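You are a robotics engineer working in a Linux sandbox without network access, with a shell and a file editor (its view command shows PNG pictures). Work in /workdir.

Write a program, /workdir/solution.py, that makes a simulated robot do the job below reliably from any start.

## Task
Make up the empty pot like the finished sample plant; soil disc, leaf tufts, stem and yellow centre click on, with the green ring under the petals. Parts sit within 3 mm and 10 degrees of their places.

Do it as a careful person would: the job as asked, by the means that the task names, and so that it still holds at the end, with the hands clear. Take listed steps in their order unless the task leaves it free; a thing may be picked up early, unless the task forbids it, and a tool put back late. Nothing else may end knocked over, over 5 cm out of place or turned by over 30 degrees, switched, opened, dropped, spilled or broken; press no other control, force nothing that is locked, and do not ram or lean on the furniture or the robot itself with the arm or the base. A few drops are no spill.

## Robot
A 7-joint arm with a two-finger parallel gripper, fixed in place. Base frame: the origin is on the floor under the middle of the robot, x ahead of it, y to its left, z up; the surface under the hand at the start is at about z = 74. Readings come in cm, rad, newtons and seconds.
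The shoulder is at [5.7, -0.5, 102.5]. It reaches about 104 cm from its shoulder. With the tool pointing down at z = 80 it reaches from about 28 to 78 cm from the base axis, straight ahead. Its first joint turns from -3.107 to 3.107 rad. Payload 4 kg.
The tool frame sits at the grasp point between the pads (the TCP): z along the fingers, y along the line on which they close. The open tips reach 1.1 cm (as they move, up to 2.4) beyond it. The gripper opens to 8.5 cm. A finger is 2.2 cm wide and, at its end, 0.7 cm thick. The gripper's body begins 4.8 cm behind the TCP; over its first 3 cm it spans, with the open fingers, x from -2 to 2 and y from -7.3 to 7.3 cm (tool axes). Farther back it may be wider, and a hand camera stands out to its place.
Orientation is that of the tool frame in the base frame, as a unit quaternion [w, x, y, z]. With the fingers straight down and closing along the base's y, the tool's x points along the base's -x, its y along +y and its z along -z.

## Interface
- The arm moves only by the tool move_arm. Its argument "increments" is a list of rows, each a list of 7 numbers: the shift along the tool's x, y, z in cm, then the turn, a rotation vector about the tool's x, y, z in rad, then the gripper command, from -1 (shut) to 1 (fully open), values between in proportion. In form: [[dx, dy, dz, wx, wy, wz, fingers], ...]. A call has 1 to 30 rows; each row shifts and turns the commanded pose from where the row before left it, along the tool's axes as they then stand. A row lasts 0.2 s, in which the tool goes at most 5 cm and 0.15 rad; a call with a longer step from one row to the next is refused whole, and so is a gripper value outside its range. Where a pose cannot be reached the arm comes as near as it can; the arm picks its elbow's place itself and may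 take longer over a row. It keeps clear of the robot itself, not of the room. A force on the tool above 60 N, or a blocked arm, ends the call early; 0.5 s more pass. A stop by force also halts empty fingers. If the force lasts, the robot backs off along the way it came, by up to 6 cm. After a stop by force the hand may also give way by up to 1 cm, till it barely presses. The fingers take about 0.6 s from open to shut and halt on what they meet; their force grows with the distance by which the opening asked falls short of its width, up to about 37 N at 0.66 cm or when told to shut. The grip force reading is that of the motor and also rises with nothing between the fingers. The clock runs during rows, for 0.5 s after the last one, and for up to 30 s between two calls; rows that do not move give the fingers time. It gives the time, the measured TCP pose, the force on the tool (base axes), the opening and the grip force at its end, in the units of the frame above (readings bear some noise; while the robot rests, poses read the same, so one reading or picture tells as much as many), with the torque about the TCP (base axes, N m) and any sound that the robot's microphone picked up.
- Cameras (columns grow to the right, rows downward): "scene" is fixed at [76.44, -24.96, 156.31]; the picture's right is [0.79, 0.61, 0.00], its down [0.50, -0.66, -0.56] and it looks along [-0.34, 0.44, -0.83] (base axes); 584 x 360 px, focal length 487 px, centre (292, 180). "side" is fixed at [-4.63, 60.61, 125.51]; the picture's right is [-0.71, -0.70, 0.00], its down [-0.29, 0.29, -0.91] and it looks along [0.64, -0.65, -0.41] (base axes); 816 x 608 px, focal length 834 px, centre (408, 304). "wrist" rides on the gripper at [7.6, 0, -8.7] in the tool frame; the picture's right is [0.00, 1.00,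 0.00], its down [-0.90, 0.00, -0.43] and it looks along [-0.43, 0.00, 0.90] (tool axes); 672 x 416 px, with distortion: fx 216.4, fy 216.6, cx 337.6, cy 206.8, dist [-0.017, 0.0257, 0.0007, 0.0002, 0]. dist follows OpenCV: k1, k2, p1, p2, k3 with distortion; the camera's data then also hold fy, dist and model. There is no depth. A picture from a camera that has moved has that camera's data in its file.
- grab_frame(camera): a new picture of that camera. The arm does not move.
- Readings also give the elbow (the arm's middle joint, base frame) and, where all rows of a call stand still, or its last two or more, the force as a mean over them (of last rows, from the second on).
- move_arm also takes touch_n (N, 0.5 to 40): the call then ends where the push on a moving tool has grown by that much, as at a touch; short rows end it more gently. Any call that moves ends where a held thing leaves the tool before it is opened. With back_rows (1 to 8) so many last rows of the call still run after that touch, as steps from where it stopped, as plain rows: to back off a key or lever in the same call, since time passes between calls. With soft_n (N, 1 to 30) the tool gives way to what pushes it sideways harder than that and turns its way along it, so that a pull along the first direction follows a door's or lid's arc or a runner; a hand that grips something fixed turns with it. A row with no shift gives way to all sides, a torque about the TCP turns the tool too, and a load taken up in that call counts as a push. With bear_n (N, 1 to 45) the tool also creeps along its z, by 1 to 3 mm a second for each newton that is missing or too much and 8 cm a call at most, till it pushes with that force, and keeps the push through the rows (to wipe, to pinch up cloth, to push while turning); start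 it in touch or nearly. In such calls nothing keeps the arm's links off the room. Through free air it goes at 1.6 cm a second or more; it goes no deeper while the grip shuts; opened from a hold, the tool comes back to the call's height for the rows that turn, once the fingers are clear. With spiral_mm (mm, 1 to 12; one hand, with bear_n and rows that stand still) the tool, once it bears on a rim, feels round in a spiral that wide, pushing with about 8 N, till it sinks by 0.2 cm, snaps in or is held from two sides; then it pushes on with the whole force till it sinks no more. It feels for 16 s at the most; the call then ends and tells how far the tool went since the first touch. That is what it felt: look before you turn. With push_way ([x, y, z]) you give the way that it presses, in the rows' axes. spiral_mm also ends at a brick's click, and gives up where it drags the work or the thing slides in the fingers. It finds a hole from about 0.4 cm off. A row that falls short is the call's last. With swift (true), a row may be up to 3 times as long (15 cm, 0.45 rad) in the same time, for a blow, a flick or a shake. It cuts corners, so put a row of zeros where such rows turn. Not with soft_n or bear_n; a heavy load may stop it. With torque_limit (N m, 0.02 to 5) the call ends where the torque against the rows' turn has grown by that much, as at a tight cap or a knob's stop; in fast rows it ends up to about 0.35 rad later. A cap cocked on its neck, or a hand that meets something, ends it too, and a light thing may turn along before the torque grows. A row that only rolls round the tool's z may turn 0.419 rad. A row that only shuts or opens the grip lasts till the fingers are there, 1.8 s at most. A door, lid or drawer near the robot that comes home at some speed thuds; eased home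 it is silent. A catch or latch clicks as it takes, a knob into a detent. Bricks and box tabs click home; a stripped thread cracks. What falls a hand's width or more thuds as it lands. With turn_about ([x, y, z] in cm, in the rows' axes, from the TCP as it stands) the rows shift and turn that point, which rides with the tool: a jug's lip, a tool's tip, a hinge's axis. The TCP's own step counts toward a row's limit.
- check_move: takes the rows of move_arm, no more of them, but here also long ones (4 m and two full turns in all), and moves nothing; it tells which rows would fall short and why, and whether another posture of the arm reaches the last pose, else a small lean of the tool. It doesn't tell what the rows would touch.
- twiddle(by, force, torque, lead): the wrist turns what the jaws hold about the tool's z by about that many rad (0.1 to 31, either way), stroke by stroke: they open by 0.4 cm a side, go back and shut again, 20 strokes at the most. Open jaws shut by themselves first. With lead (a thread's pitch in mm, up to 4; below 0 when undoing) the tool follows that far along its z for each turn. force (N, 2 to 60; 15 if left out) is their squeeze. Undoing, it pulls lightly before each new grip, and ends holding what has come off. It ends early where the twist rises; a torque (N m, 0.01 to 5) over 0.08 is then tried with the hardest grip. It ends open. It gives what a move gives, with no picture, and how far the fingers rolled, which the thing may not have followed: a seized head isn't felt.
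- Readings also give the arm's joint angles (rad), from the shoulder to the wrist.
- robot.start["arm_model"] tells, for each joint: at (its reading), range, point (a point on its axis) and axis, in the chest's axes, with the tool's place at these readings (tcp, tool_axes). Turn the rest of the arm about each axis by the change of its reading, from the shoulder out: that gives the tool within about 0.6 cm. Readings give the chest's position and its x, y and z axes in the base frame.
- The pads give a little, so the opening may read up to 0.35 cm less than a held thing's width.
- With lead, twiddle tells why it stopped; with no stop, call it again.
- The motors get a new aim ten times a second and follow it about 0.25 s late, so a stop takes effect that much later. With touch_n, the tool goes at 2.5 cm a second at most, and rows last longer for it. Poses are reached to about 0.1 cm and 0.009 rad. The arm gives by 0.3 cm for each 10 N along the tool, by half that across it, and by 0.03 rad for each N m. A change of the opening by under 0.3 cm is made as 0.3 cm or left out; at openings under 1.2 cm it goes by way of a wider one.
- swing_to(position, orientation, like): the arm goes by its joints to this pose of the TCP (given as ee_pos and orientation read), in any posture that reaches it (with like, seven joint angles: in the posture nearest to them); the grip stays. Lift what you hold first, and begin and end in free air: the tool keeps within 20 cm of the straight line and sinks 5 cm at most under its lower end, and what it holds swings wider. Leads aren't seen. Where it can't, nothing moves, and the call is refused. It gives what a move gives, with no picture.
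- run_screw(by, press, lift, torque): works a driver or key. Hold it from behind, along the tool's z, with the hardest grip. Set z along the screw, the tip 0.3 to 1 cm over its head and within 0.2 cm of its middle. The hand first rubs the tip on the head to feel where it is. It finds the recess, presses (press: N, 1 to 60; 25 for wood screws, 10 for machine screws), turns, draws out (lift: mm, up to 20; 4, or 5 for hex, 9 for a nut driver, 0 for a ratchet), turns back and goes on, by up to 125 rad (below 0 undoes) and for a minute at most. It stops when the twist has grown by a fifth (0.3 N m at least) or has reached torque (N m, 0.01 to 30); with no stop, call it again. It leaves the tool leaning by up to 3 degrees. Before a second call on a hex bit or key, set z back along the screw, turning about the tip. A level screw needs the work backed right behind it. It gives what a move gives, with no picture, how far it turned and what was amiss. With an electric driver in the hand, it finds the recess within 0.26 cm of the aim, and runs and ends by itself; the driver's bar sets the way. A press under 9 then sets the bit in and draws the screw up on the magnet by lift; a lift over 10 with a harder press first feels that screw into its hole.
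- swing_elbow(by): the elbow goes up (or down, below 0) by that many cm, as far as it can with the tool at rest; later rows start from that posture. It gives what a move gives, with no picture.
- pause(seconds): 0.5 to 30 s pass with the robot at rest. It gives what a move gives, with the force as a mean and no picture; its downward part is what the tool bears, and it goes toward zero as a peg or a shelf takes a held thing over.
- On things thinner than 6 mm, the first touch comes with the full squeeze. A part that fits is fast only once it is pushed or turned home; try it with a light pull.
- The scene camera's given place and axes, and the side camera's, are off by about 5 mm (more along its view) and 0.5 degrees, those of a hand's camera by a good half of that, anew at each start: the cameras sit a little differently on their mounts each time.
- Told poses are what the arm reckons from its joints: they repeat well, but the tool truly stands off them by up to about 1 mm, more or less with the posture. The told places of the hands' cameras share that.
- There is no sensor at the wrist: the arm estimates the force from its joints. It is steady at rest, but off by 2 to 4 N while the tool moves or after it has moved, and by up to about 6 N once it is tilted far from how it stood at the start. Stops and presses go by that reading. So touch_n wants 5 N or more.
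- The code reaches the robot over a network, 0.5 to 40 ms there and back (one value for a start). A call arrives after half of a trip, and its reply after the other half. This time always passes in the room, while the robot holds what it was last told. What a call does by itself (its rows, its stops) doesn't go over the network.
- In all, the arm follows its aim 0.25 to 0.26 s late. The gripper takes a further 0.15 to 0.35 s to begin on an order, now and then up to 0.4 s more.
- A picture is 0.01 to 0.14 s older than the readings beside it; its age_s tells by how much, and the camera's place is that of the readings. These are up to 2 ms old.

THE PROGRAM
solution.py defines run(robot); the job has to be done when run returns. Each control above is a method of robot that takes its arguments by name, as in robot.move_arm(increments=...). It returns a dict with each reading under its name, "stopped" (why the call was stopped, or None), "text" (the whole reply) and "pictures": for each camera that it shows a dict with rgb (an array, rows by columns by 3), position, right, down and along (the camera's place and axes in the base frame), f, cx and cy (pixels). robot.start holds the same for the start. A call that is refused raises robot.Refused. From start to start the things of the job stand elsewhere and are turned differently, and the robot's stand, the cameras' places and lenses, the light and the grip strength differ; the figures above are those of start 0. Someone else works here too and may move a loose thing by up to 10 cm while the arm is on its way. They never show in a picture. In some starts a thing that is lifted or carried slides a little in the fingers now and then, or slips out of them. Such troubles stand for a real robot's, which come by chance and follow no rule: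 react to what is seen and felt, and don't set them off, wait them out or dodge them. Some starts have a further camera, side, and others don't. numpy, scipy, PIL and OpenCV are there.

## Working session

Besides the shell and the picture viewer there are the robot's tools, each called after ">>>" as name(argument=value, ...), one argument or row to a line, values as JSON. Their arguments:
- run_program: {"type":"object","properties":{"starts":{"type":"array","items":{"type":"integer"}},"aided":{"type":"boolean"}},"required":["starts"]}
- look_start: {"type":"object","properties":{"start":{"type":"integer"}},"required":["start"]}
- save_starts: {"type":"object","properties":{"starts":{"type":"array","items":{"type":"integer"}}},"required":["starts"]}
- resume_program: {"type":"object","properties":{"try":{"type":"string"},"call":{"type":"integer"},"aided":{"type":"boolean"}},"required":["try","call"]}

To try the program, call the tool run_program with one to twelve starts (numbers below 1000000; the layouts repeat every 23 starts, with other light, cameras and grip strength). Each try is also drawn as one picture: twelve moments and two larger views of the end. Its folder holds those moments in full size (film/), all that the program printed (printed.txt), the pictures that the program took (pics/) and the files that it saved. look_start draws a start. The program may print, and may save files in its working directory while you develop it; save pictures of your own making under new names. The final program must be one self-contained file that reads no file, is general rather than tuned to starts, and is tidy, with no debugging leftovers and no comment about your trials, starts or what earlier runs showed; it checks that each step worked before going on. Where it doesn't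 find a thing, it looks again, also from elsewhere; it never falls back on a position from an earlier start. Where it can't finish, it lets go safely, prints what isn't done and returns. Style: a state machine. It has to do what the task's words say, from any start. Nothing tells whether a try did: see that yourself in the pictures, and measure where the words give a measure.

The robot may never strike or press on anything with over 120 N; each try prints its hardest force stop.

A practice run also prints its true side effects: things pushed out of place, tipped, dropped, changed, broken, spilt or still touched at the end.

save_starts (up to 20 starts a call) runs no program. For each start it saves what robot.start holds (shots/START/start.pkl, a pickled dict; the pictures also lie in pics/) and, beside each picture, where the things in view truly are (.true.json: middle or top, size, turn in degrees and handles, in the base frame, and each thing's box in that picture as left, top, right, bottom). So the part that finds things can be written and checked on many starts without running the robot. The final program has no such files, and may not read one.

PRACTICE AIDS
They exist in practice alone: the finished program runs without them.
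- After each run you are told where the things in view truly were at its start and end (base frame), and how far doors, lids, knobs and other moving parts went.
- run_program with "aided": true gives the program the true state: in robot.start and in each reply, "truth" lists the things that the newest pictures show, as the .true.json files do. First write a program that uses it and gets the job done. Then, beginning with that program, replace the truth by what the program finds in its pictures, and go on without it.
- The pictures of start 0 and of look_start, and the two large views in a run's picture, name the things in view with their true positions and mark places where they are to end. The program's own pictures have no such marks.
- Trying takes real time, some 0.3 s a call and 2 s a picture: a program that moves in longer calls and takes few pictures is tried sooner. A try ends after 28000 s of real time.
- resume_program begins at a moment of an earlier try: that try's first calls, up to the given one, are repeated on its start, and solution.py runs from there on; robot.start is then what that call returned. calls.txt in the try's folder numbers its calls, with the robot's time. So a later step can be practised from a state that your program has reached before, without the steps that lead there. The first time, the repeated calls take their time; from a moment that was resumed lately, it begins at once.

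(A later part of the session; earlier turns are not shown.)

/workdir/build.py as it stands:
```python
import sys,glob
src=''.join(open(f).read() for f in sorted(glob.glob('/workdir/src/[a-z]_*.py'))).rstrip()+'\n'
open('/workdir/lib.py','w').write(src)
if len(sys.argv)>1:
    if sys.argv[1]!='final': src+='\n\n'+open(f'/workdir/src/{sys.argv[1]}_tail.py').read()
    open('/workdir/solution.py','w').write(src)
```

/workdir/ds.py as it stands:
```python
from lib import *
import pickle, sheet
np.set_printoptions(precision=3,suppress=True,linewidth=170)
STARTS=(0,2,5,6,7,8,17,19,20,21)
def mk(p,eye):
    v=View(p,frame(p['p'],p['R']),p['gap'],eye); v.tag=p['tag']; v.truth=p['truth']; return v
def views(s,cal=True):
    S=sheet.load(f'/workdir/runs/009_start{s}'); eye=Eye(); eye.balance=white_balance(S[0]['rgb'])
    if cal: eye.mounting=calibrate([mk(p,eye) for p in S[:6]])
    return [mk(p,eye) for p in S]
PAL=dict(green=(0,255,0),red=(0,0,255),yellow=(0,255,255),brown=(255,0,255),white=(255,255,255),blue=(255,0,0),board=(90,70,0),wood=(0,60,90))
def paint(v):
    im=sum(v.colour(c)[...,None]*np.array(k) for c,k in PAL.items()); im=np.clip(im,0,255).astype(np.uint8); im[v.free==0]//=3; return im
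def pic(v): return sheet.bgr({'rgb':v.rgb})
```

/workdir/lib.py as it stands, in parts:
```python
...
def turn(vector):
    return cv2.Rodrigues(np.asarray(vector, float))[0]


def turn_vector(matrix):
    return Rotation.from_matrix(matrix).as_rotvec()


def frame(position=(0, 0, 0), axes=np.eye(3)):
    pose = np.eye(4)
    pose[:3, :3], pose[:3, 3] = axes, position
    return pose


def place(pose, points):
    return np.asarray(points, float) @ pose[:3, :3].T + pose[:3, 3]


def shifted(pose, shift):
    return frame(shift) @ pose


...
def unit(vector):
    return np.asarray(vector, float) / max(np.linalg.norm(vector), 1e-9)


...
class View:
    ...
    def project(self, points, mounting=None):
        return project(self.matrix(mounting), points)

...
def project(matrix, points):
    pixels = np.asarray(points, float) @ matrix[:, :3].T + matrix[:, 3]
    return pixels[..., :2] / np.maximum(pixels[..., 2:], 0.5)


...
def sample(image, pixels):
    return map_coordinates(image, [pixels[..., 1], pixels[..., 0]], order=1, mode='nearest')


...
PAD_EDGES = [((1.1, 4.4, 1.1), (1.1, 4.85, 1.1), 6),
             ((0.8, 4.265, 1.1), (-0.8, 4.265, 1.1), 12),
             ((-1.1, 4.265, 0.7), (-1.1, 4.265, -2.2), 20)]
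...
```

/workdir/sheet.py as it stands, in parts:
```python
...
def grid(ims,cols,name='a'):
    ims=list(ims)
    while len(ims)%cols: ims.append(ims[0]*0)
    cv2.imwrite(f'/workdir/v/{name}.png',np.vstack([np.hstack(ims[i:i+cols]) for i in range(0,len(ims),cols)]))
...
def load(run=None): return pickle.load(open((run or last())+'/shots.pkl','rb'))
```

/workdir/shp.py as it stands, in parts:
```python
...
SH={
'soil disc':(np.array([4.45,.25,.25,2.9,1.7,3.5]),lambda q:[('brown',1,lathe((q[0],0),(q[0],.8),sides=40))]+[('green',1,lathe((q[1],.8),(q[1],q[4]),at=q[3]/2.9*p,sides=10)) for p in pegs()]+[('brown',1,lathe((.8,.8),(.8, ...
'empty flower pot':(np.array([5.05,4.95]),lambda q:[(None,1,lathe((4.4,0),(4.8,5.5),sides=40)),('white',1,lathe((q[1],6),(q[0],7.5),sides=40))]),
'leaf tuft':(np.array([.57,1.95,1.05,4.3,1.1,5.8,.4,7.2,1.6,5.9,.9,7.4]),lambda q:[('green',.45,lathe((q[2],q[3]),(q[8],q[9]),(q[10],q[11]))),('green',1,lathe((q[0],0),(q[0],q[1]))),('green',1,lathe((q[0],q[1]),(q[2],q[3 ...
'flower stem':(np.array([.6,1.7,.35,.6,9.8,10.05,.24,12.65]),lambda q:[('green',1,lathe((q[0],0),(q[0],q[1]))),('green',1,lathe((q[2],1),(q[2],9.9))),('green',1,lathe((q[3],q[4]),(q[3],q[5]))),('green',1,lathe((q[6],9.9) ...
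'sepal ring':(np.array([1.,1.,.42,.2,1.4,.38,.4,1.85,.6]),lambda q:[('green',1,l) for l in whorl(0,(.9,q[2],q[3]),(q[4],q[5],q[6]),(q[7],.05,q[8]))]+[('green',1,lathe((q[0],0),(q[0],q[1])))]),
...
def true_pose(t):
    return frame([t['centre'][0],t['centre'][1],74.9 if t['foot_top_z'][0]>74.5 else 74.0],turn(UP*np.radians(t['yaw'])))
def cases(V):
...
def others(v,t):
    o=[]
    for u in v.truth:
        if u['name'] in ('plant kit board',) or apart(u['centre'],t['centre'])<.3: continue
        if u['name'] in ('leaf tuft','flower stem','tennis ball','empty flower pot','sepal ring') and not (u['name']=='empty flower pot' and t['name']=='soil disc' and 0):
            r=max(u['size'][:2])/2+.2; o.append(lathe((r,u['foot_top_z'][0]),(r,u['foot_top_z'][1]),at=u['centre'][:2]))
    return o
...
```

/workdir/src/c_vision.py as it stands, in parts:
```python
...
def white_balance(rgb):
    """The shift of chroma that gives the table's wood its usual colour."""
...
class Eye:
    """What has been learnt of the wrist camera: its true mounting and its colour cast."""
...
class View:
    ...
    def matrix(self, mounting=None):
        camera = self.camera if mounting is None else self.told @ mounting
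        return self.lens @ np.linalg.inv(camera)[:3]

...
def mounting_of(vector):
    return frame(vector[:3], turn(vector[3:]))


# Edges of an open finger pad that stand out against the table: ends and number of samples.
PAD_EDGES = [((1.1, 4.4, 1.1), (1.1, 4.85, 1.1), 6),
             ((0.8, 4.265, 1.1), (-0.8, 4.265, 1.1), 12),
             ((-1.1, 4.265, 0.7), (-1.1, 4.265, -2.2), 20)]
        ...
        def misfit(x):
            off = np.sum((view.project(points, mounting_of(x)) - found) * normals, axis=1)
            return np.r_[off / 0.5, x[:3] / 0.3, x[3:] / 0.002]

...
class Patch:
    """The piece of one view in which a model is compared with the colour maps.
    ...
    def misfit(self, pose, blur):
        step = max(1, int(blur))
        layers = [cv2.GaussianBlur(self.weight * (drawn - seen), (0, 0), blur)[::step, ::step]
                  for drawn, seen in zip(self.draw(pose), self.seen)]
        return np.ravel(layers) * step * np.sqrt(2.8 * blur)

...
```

View /workdir/v/a.png

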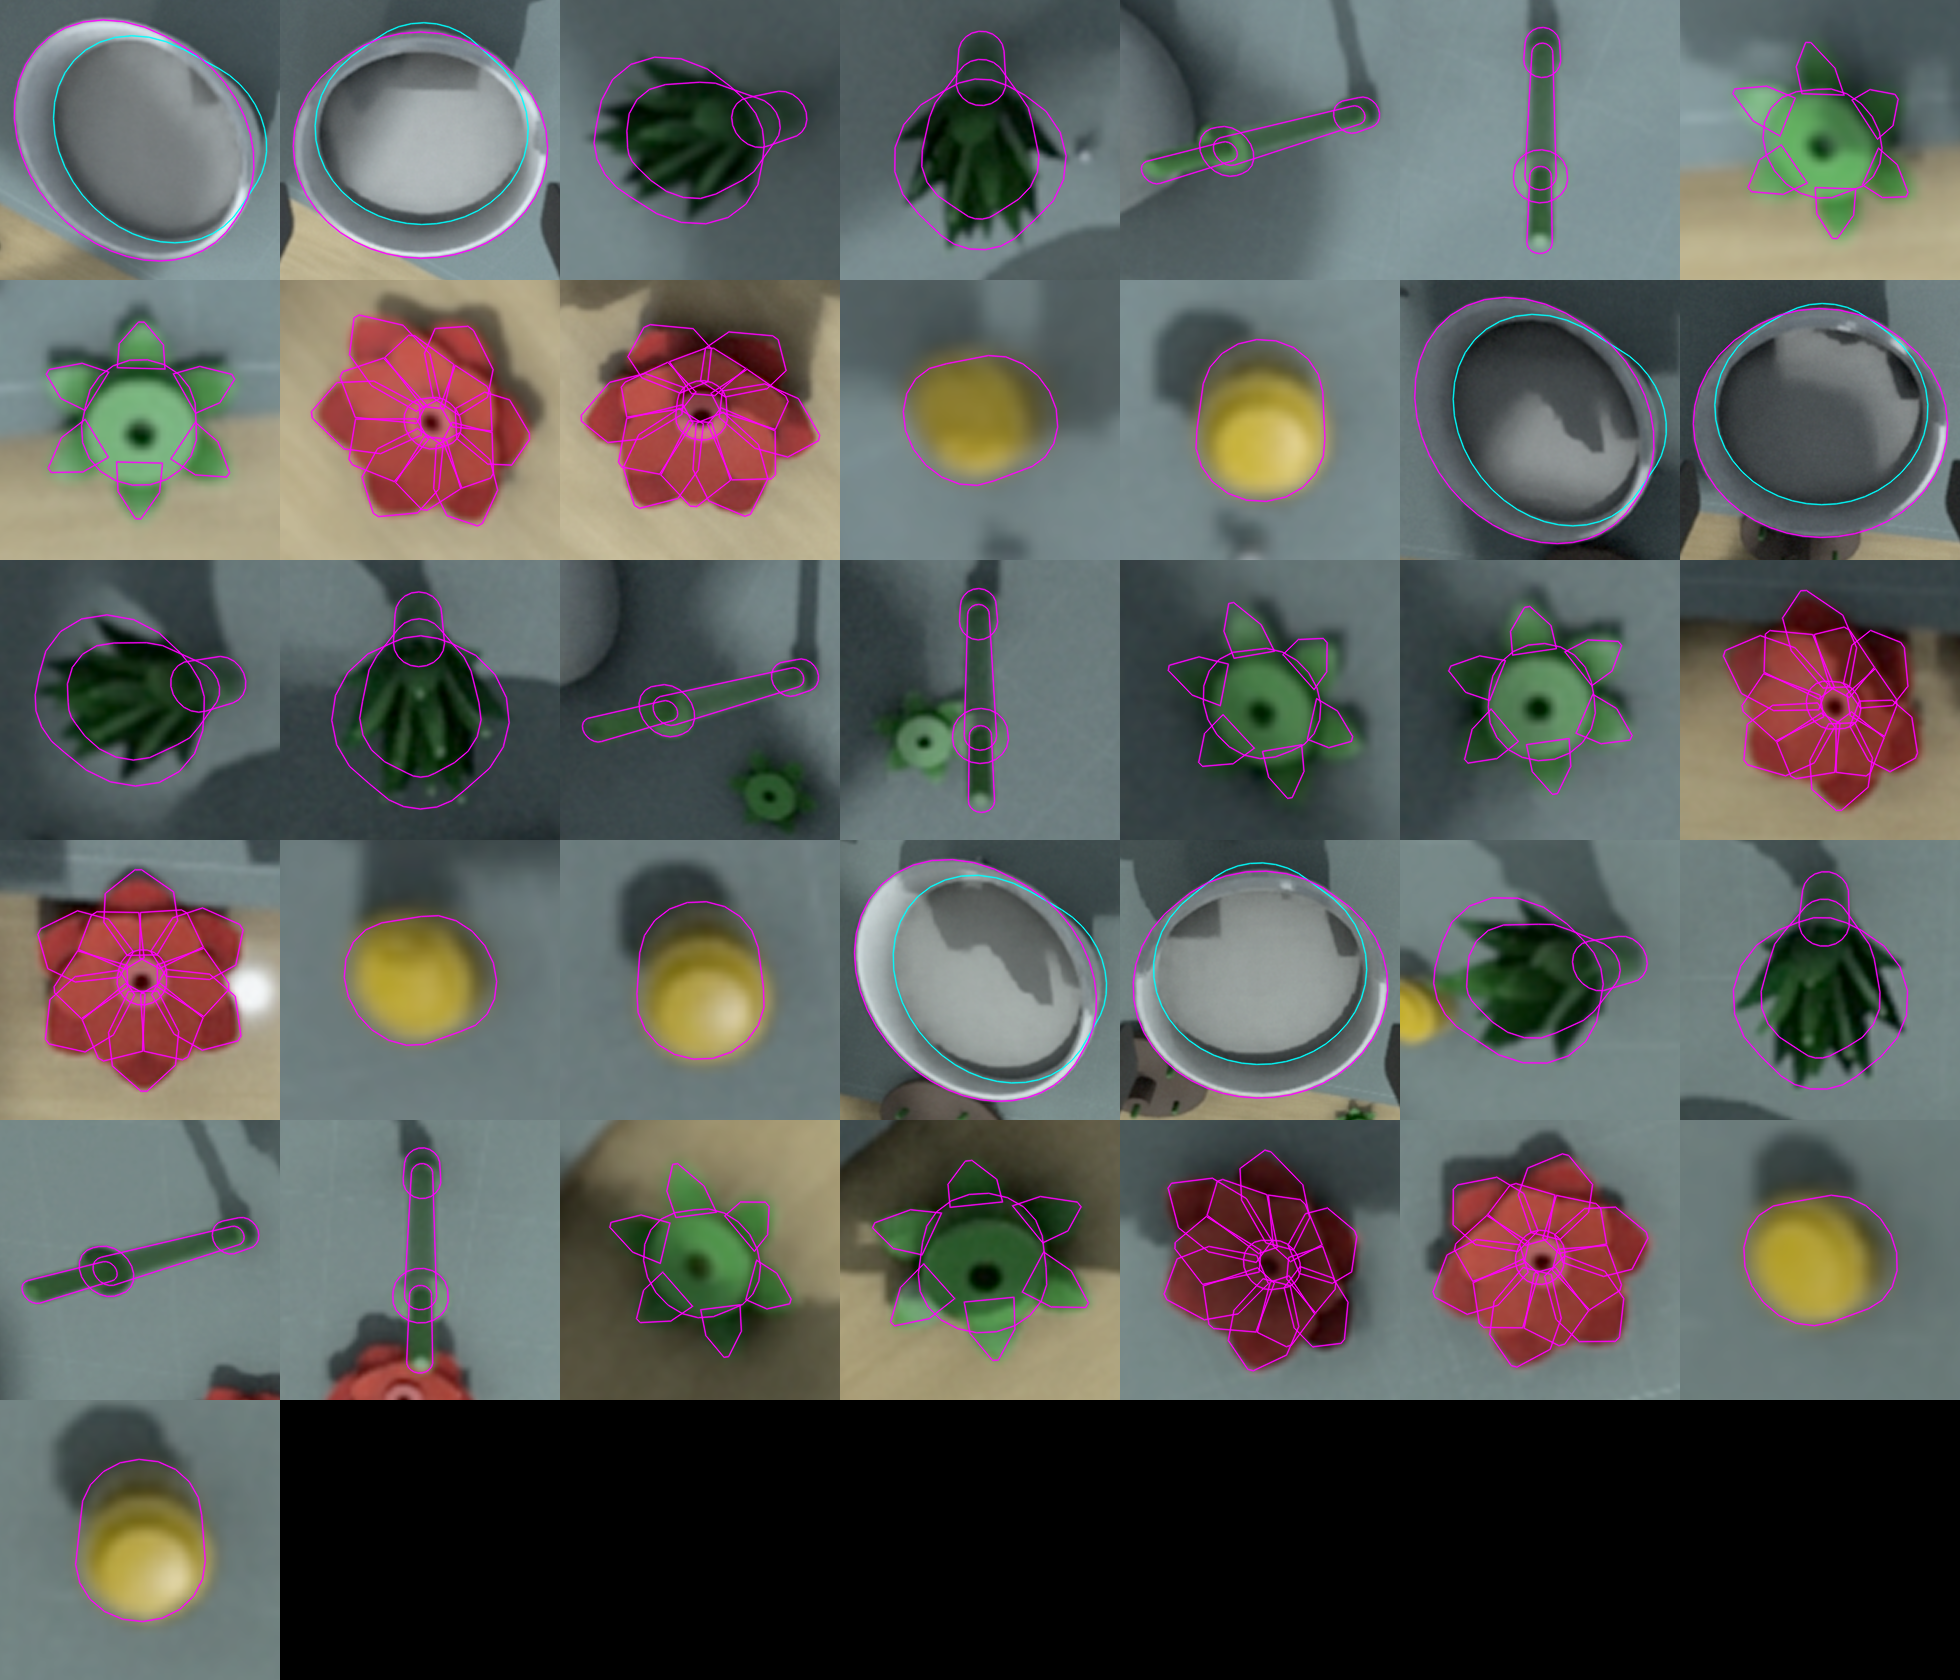

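```bash
cd /workdir && cat > ba.py <<'E'
from shp import *
import scipy.sparse as sp
C=[];EY={};VV={}
for s in STARTS:
    V=views(s); VV[s]=V[:6]; M=V[0].eye.mounting; EY[s]=np.r_[M[:3,3],turn_vector(M[:3,:3])]
    for name,vs,t in cases(V):
        if not t['tilt']: C.append(dict(s=s,name=name,vs=vs,t=t,x=np.zeros(4)))
Q={n:SH[n][0].copy() for n in SH}
idx={};k=0
for s in STARTS: idx[s]=np.arange(k,k+6);k+=6
for n in SH: idx[n]=np.arange(k,k+len(Q[n]));k+=len(Q[n])
for c in C: c['i']=np.arange(k,k+4);k+=4
def pose(c,x): return shifted(true_pose(c['t'])@frame(axes=turn(UP*x[3])),x[:3])
for it in range(6):
    H=np.zeros((k,k));g=np.zeros(k);tot=0
    for c in C:
        s,n=c['s'],c['name']; VV[s][0].eye.mounting=mounting_of(EY[s]); blur=1.5 if it<2 else 1
        vs=c['vs']; ps=[Patch(v,SH[n][1](Q[n]),pose(c,c['x']),others(v,c['t']),9) for v in vs]
        def res(z):
            e,q,x=z[:6],z[6:-4],z[-4:]; m=SH[n][1](q); out=[]
            for v,p in zip(vs,ps):
                if not p.usable: continue
                p.model=m; p.points=np.vstack([a[2] for a in m]); p.matrix=v.matrix(mounting_of(e)); out.append(p.misfit(pose(c,x),blur))
            return np.concatenate(out)*(.5 if n in('leaf tuft',) else 1)
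        z=np.r_[EY[s],Q[n],c['x']]; d=np.r_[[.05]*3,[.003]*3,[.05]*len(Q[n]),[.05]*3,.02]
        J=np.array([(res(z+e)-res(z-e))/2/dd for e,dd in zip(np.diag(d),d)]); r=res(z); I=np.r_[idx[s],idx[n],c['i']]
        H[np.ix_(I,I)]+=J@J.T; g[I]+=J@r; tot+=r@r
        w=1/np.array([.06,.06,.04,.01])**2; H[c['i'],c['i']]+=w; g[c['i']]+=w*c['x']
    for s in STARTS: w=1/np.r_[[.5]*3,[.008]*3]**2; H[idx[s],idx[s]]+=w; g[idx[s]]+=w*EY[s]
    for n in SH: w=1/.1**2; H[idx[n],idx[n]]+=w; g[idx[n]]+=w*(Q[n]-SH[n][0])
    dz=-np.linalg.solve(H,g)
    for s in STARTS: EY[s]=EY[s]+dz[idx[s]]
    for n in SH: Q[n]=Q[n]+dz[idx[n]]
    for c in C: c['x']=c['x']+dz[c['i']]
    print(it,tot)
for n in SH: print(n,np.round(Q[n],2).tolist(),'\n   was',SH[n][0].tolist(), np.mean([c['x'] for c in C if c['name']==n],0))
for s in STARTS: print(s,EY[s][:3],np.degrees(EY[s][3:]))
pickle.dump((EY,Q),open('ba.pkl','wb'))
E
time python3 ba.py
```

```text
0 81849.50329294124
1 21142.01534403527
2 14828.6617902835
3 14668.09623287598
4 14596.74454428209
5 14467.921433526668
soil disc [4.36, 0.31, 0.32, 2.96, 1.64, 3.46] 
   was [4.45, 0.25, 0.25, 2.9, 1.7, 3.5] [-0.039 -0.021 -0.08  -0.003]
empty flower pot [5.11, 5.04] 
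   was [5.05, 4.95] [-0.029 -0.    -0.136  0.   ]
leaf tuft [0.5, 1.95, 1.13, 4.37, 1.07, 5.75, 0.51, 7.18, 1.45, 5.7, 0.89, 7.23] 
   was [0.57, 1.95, 1.05, 4.3, 1.1, 5.8, 0.4, 7.2, 1.6, 5.9, 0.9, 7.4] [ 0.026  0.002 -0.001  0.   ]
flower stem [0.57, 1.74, 0.35, 0.61, 9.72, 9.98, 0.27, 12.42] 
   was [0.6, 1.7, 0.35, 0.6, 9.8, 10.05, 0.24, 12.65] [-0.014 -0.026  0.036 -0.001]
sepal ring [1.02, 0.99, 0.71, 0.35, 1.64, 0.45, 0.49, 2.0, 0.53] 
   was [1.0, 1.0, 0.42, 0.2, 1.4, 0.38, 0.4, 1.85, 0.6] [-0.003 -0.012  0.002 -0.001]
petal ring [1.63, 1.38, 0.62, 2.52, 0.75, 1.16, 2.89, 1.38, 1.71, 1.01, 1.19, 2.27, 1.55] 
   was [1.5, 0.95, 0.5, 2.3, 0.85, 0.95, 2.9, 1.3, 1.6, 0.9, 1.1, 2.2, 1.5] [ 0.025 -0.009  0.012 -0.002]
flower centre [0.63, 1.45, 0.43, 1.74] 
   was [0.75, 1.45, 0.5, 1.75] [-0.008  0.013  0.09  -0.   ]
0 [ 0.549 -0.161  0.378] [ 0.049 -0.003  0.108]
2 [ 0.288 -0.095  0.29 ] [-0.478  0.242 -0.277]
5 [ 0.18  -0.041 -0.685] [-0.099  0.188  0.147]
6 [ 0.092 -0.161 -0.479] [-0.311 -0.019 -0.202]
7 [ 0.221  0.057 -0.556] [-0.258 -0.011  0.088]
8 [0.018 0.274 0.183] [-0.522 -0.461  0.157]
17 [-0.054  0.098  0.324] [-0.073  0.144  0.106]
19 [-0.2   -0.085 -0.142] [-0.324  0.211  0.09 ]
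20 [-0.316 -0.121 -0.546] [-0.185  0.175 -0.084]
21 [-0.385 -0.095  0.037] [-0.425 -0.253  0.037]
real	0m25.428s
user	0m42.065s
sys	0m2.048s
```

```bash
cd /workdir && cat > pad.py <<'E'
from ds import *
import lib
EY,Q=pickle.load(open('ba.pkl','rb'))
R=[];ims=[]
for s in STARTS:
    V=views(s,False)[:6]; v=V[0]; M=mounting_of(EY[s])
    grey=cv2.GaussianBlur(np.mean([u.rgb[...,0] for u in V],0),(0,0),.7); row=[]
    for side in ([1,1,1],[1,-1,1]):
        mid=v.project(place(v.tool,np.multiply([0,4.5,-.5],side)),M)
        for a,b,n in PAD_EDGES:
            px=v.project(place(v.tool,np.linspace(a,b,n)*side),M); N=unit((px[-1]-px[0])[::-1]*[1,-1]); N=N*np.sign(N@(px[0]-mid))
            ts=np.arange(-5,5.01,.1); st=np.array([sample(grey,px+N*(t+1))-sample(grey,px+N*(t-1)) for t in ts]); o=ts[st.argmax(0)]
            row+=[o[:n//2].mean(),o[n//2:].mean()]
    R.append(row); print(s,np.round(row,1))
    if s in (0,5,8,20):
        for side in ([1,1,1],[1,-1,1]):
            c=v.project(place(v.tool,np.multiply([0,4.5,-.5],side)),M); A=np.array([[5,0,200-5*c[0]],[0,5,220-5*c[1]]])
            im=cv2.warpAffine(sheet.bgr({'rgb':np.mean([u.rgb for u in V],0)},.5),A,(400,500),flags=cv2.INTER_CUBIC)
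            for a,b,n in PAD_EDGES:
                for u in v.project(place(v.tool,np.linspace(a,b,n)*side),M)*5+A[:,2]: cv2.circle(im,tuple(np.int32(u+.5)),1,(0,0,255),-1)
            ims.append(im)
R=np.array(R);print(R.mean(0),'\n',R.std(0)); sheet.grid(ims,4,'a')
E
python3 pad.py
```

```text
0 [-4.5 -4.5 -0.5 -0.5 -0.8 -0.9 -4.5 -4.5  1.1  1.1  1.2  1.5]
2 [-4.8 -4.8 -1.6 -1.6 -1.5 -1.8 -5.  -5.   0.1  0.3  1.1  1.3]
5 [-4.  -3.4 -0.8 -0.9 -0.9 -1.1 -3.6 -3.6  0.5  0.4  0.5  0.5]
6 [-3.  -3.  -0.9 -0.9 -1.4 -1.6 -3.3 -2.7  1.6  1.4  0.8  0.9]
7 [-3.7 -3.7 -1.7 -1.7 -1.8 -2.  -3.5 -3.5  0.5  0.4  0.1  0.3]
8 [-5.  -5.   1.1  1.   1.6  1.7 -5.  -5.  -2.2 -2.  -1.1 -0.8]
17 [-3.6 -4.  -1.1 -1.  -1.2 -1.5 -3.9 -3.6  1.   0.9  0.6  0.5]
19 [-4.6 -4.6  2.9  3.   2.9  3.1 -4.3 -4.3 -1.6 -1.6 -1.7 -2. ]
20 [-4.3 -4.   0.8  0.9  1.   1.2 -4.5 -5.  -1.1 -1.1 -0.5 -0.6]
21 [-5.  -5.  -0.1  0.   0.8  0.8 -4.9 -4.6 -0.  -0.1  0.5  0.6]
[-4.257 -4.203 -0.177 -0.153 -0.132 -0.197 -4.243 -4.177 -0.003 -0.012  0.142  0.221] 
 [0.629 0.658 1.354 1.367 1.489 1.674 0.602 0.753 1.182 1.112 0.913 1.005]
```

View /workdir/v/a.png

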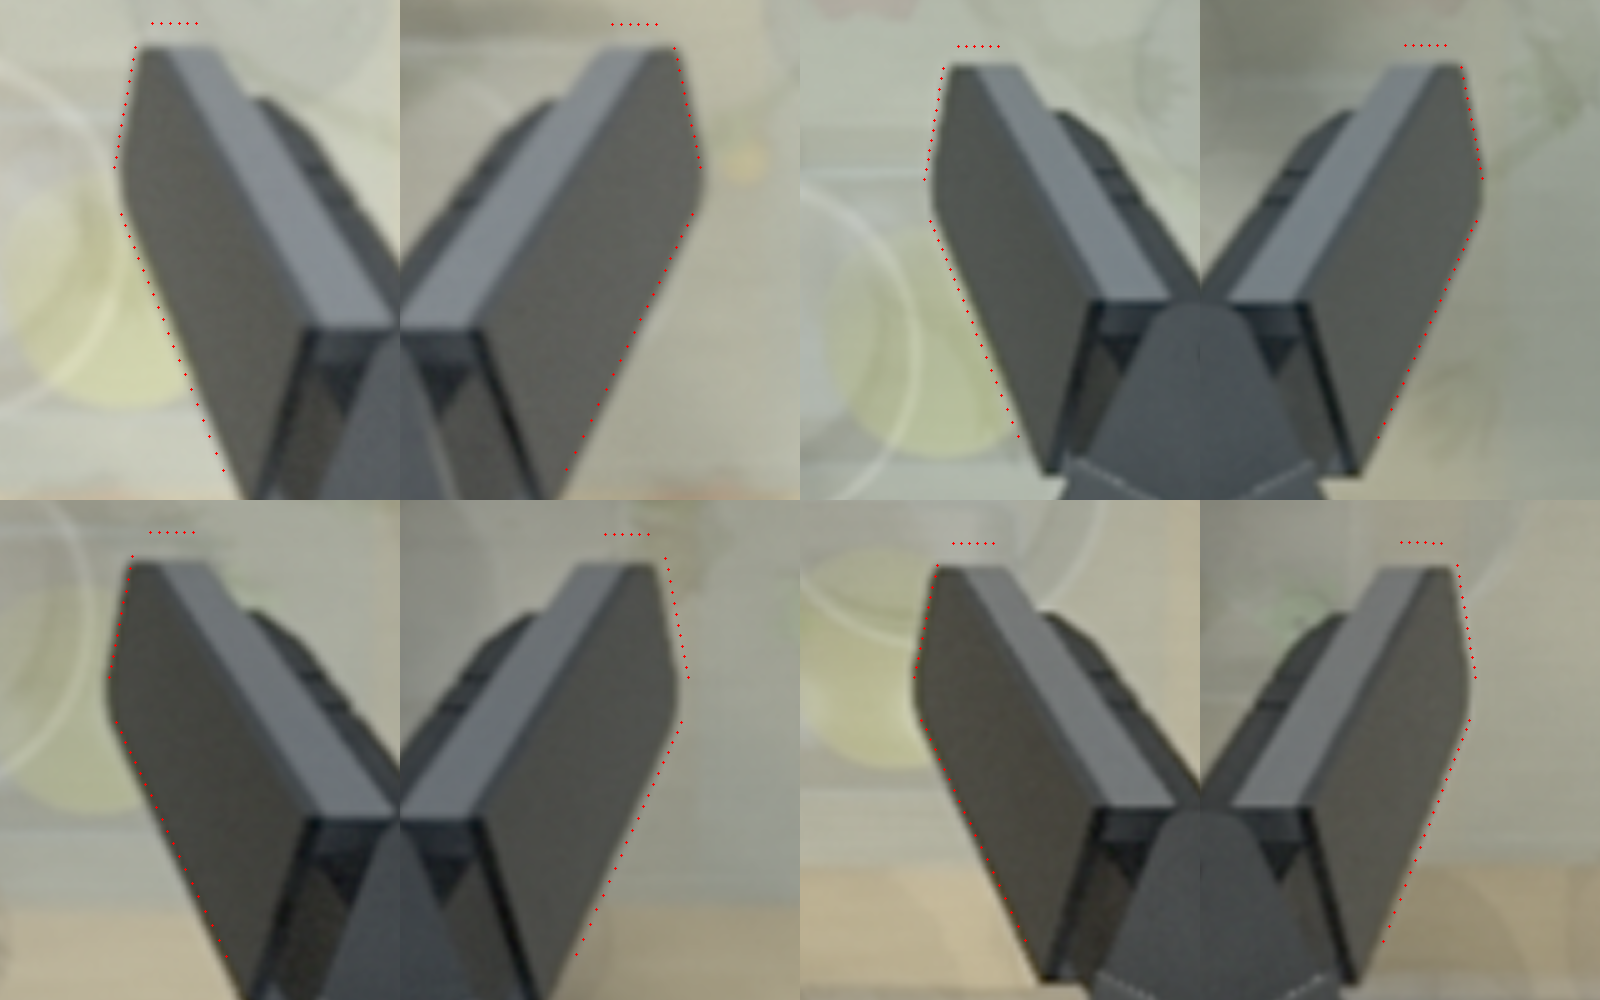

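```bash
cd /workdir && sed -i 's/PAD_EDGES = \[((1.1, 4.4, 1.1), (1.1, 4.85, 1.1), 6)/PAD_EDGES = [((0.82, 4.4, 1.1), (0.82, 4.8, 1.1), 6)/; s/((0.8, 4.265, 1.1), (-0.8, 4.265, 1.1), 12)/((0.7, 4.265, 1.1), (-0.7, 4.265, 1.1), 12)/' src/c_vision.py && python3 build.py && python3 - <<'E'
import sys; sys.path.insert(0,'/workdir')
from ds import *
EY,Q=pickle.load(open('ba.pkl','rb'))
for s in STARTS:
    M=views(s)[0].eye.mounting; print(s,M[:3,3]-EY[s][:3],np.degrees(turn_vector(M[:3,:3])))
ims=[]
def add(run,idx):
    S=sheet.load(run); eye=Eye(); eye.balance=white_balance([s for s in S if s['cam']=='wrist'][1]['rgb'])
    for i in idx:
        v=mk(S[i],eye)
        for im in (pic(v),paint(v)): ims.append(cv2.resize(im[150:320,270:410],None,fx=1.8,fy=1.8,interpolation=cv2.INTER_CUBIC))
add('runs/008_start3',[1,5,9,13,17,21]); add('runs/007_start16',[2,8,15,21,27,28,31,34,38,44]); 
sheet.grid(ims,8,'a')
E
```

```text
0 [-0.071 -0.013 -0.056] [0.013 0.099 0.12 ]
2 [0.001 0.066 0.052] [-0.012  0.051  0.027]
5 [-0.018  0.044  0.027] [-0.019  0.065  0.104]
6 [-0.053  0.112 -0.053] [-0.024 -0.065 -0.178]
7 [-0.076  0.092  0.1  ] [-0.035  0.018  0.009]
8 [-0.03   0.033  0.007] [-0.08   0.017  0.111]
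17 [-0.034  0.052  0.02 ] [-0.014  0.05   0.055]
19 [ 0.165  0.04  -0.135] [-0.008  0.054  0.07 ]
20 [ 0.105  0.005 -0.031] [-0.026  0.026  0.141]
21 [-0.061  0.017 -0.06 ] [-0.038 -0.023 -0.118]
```

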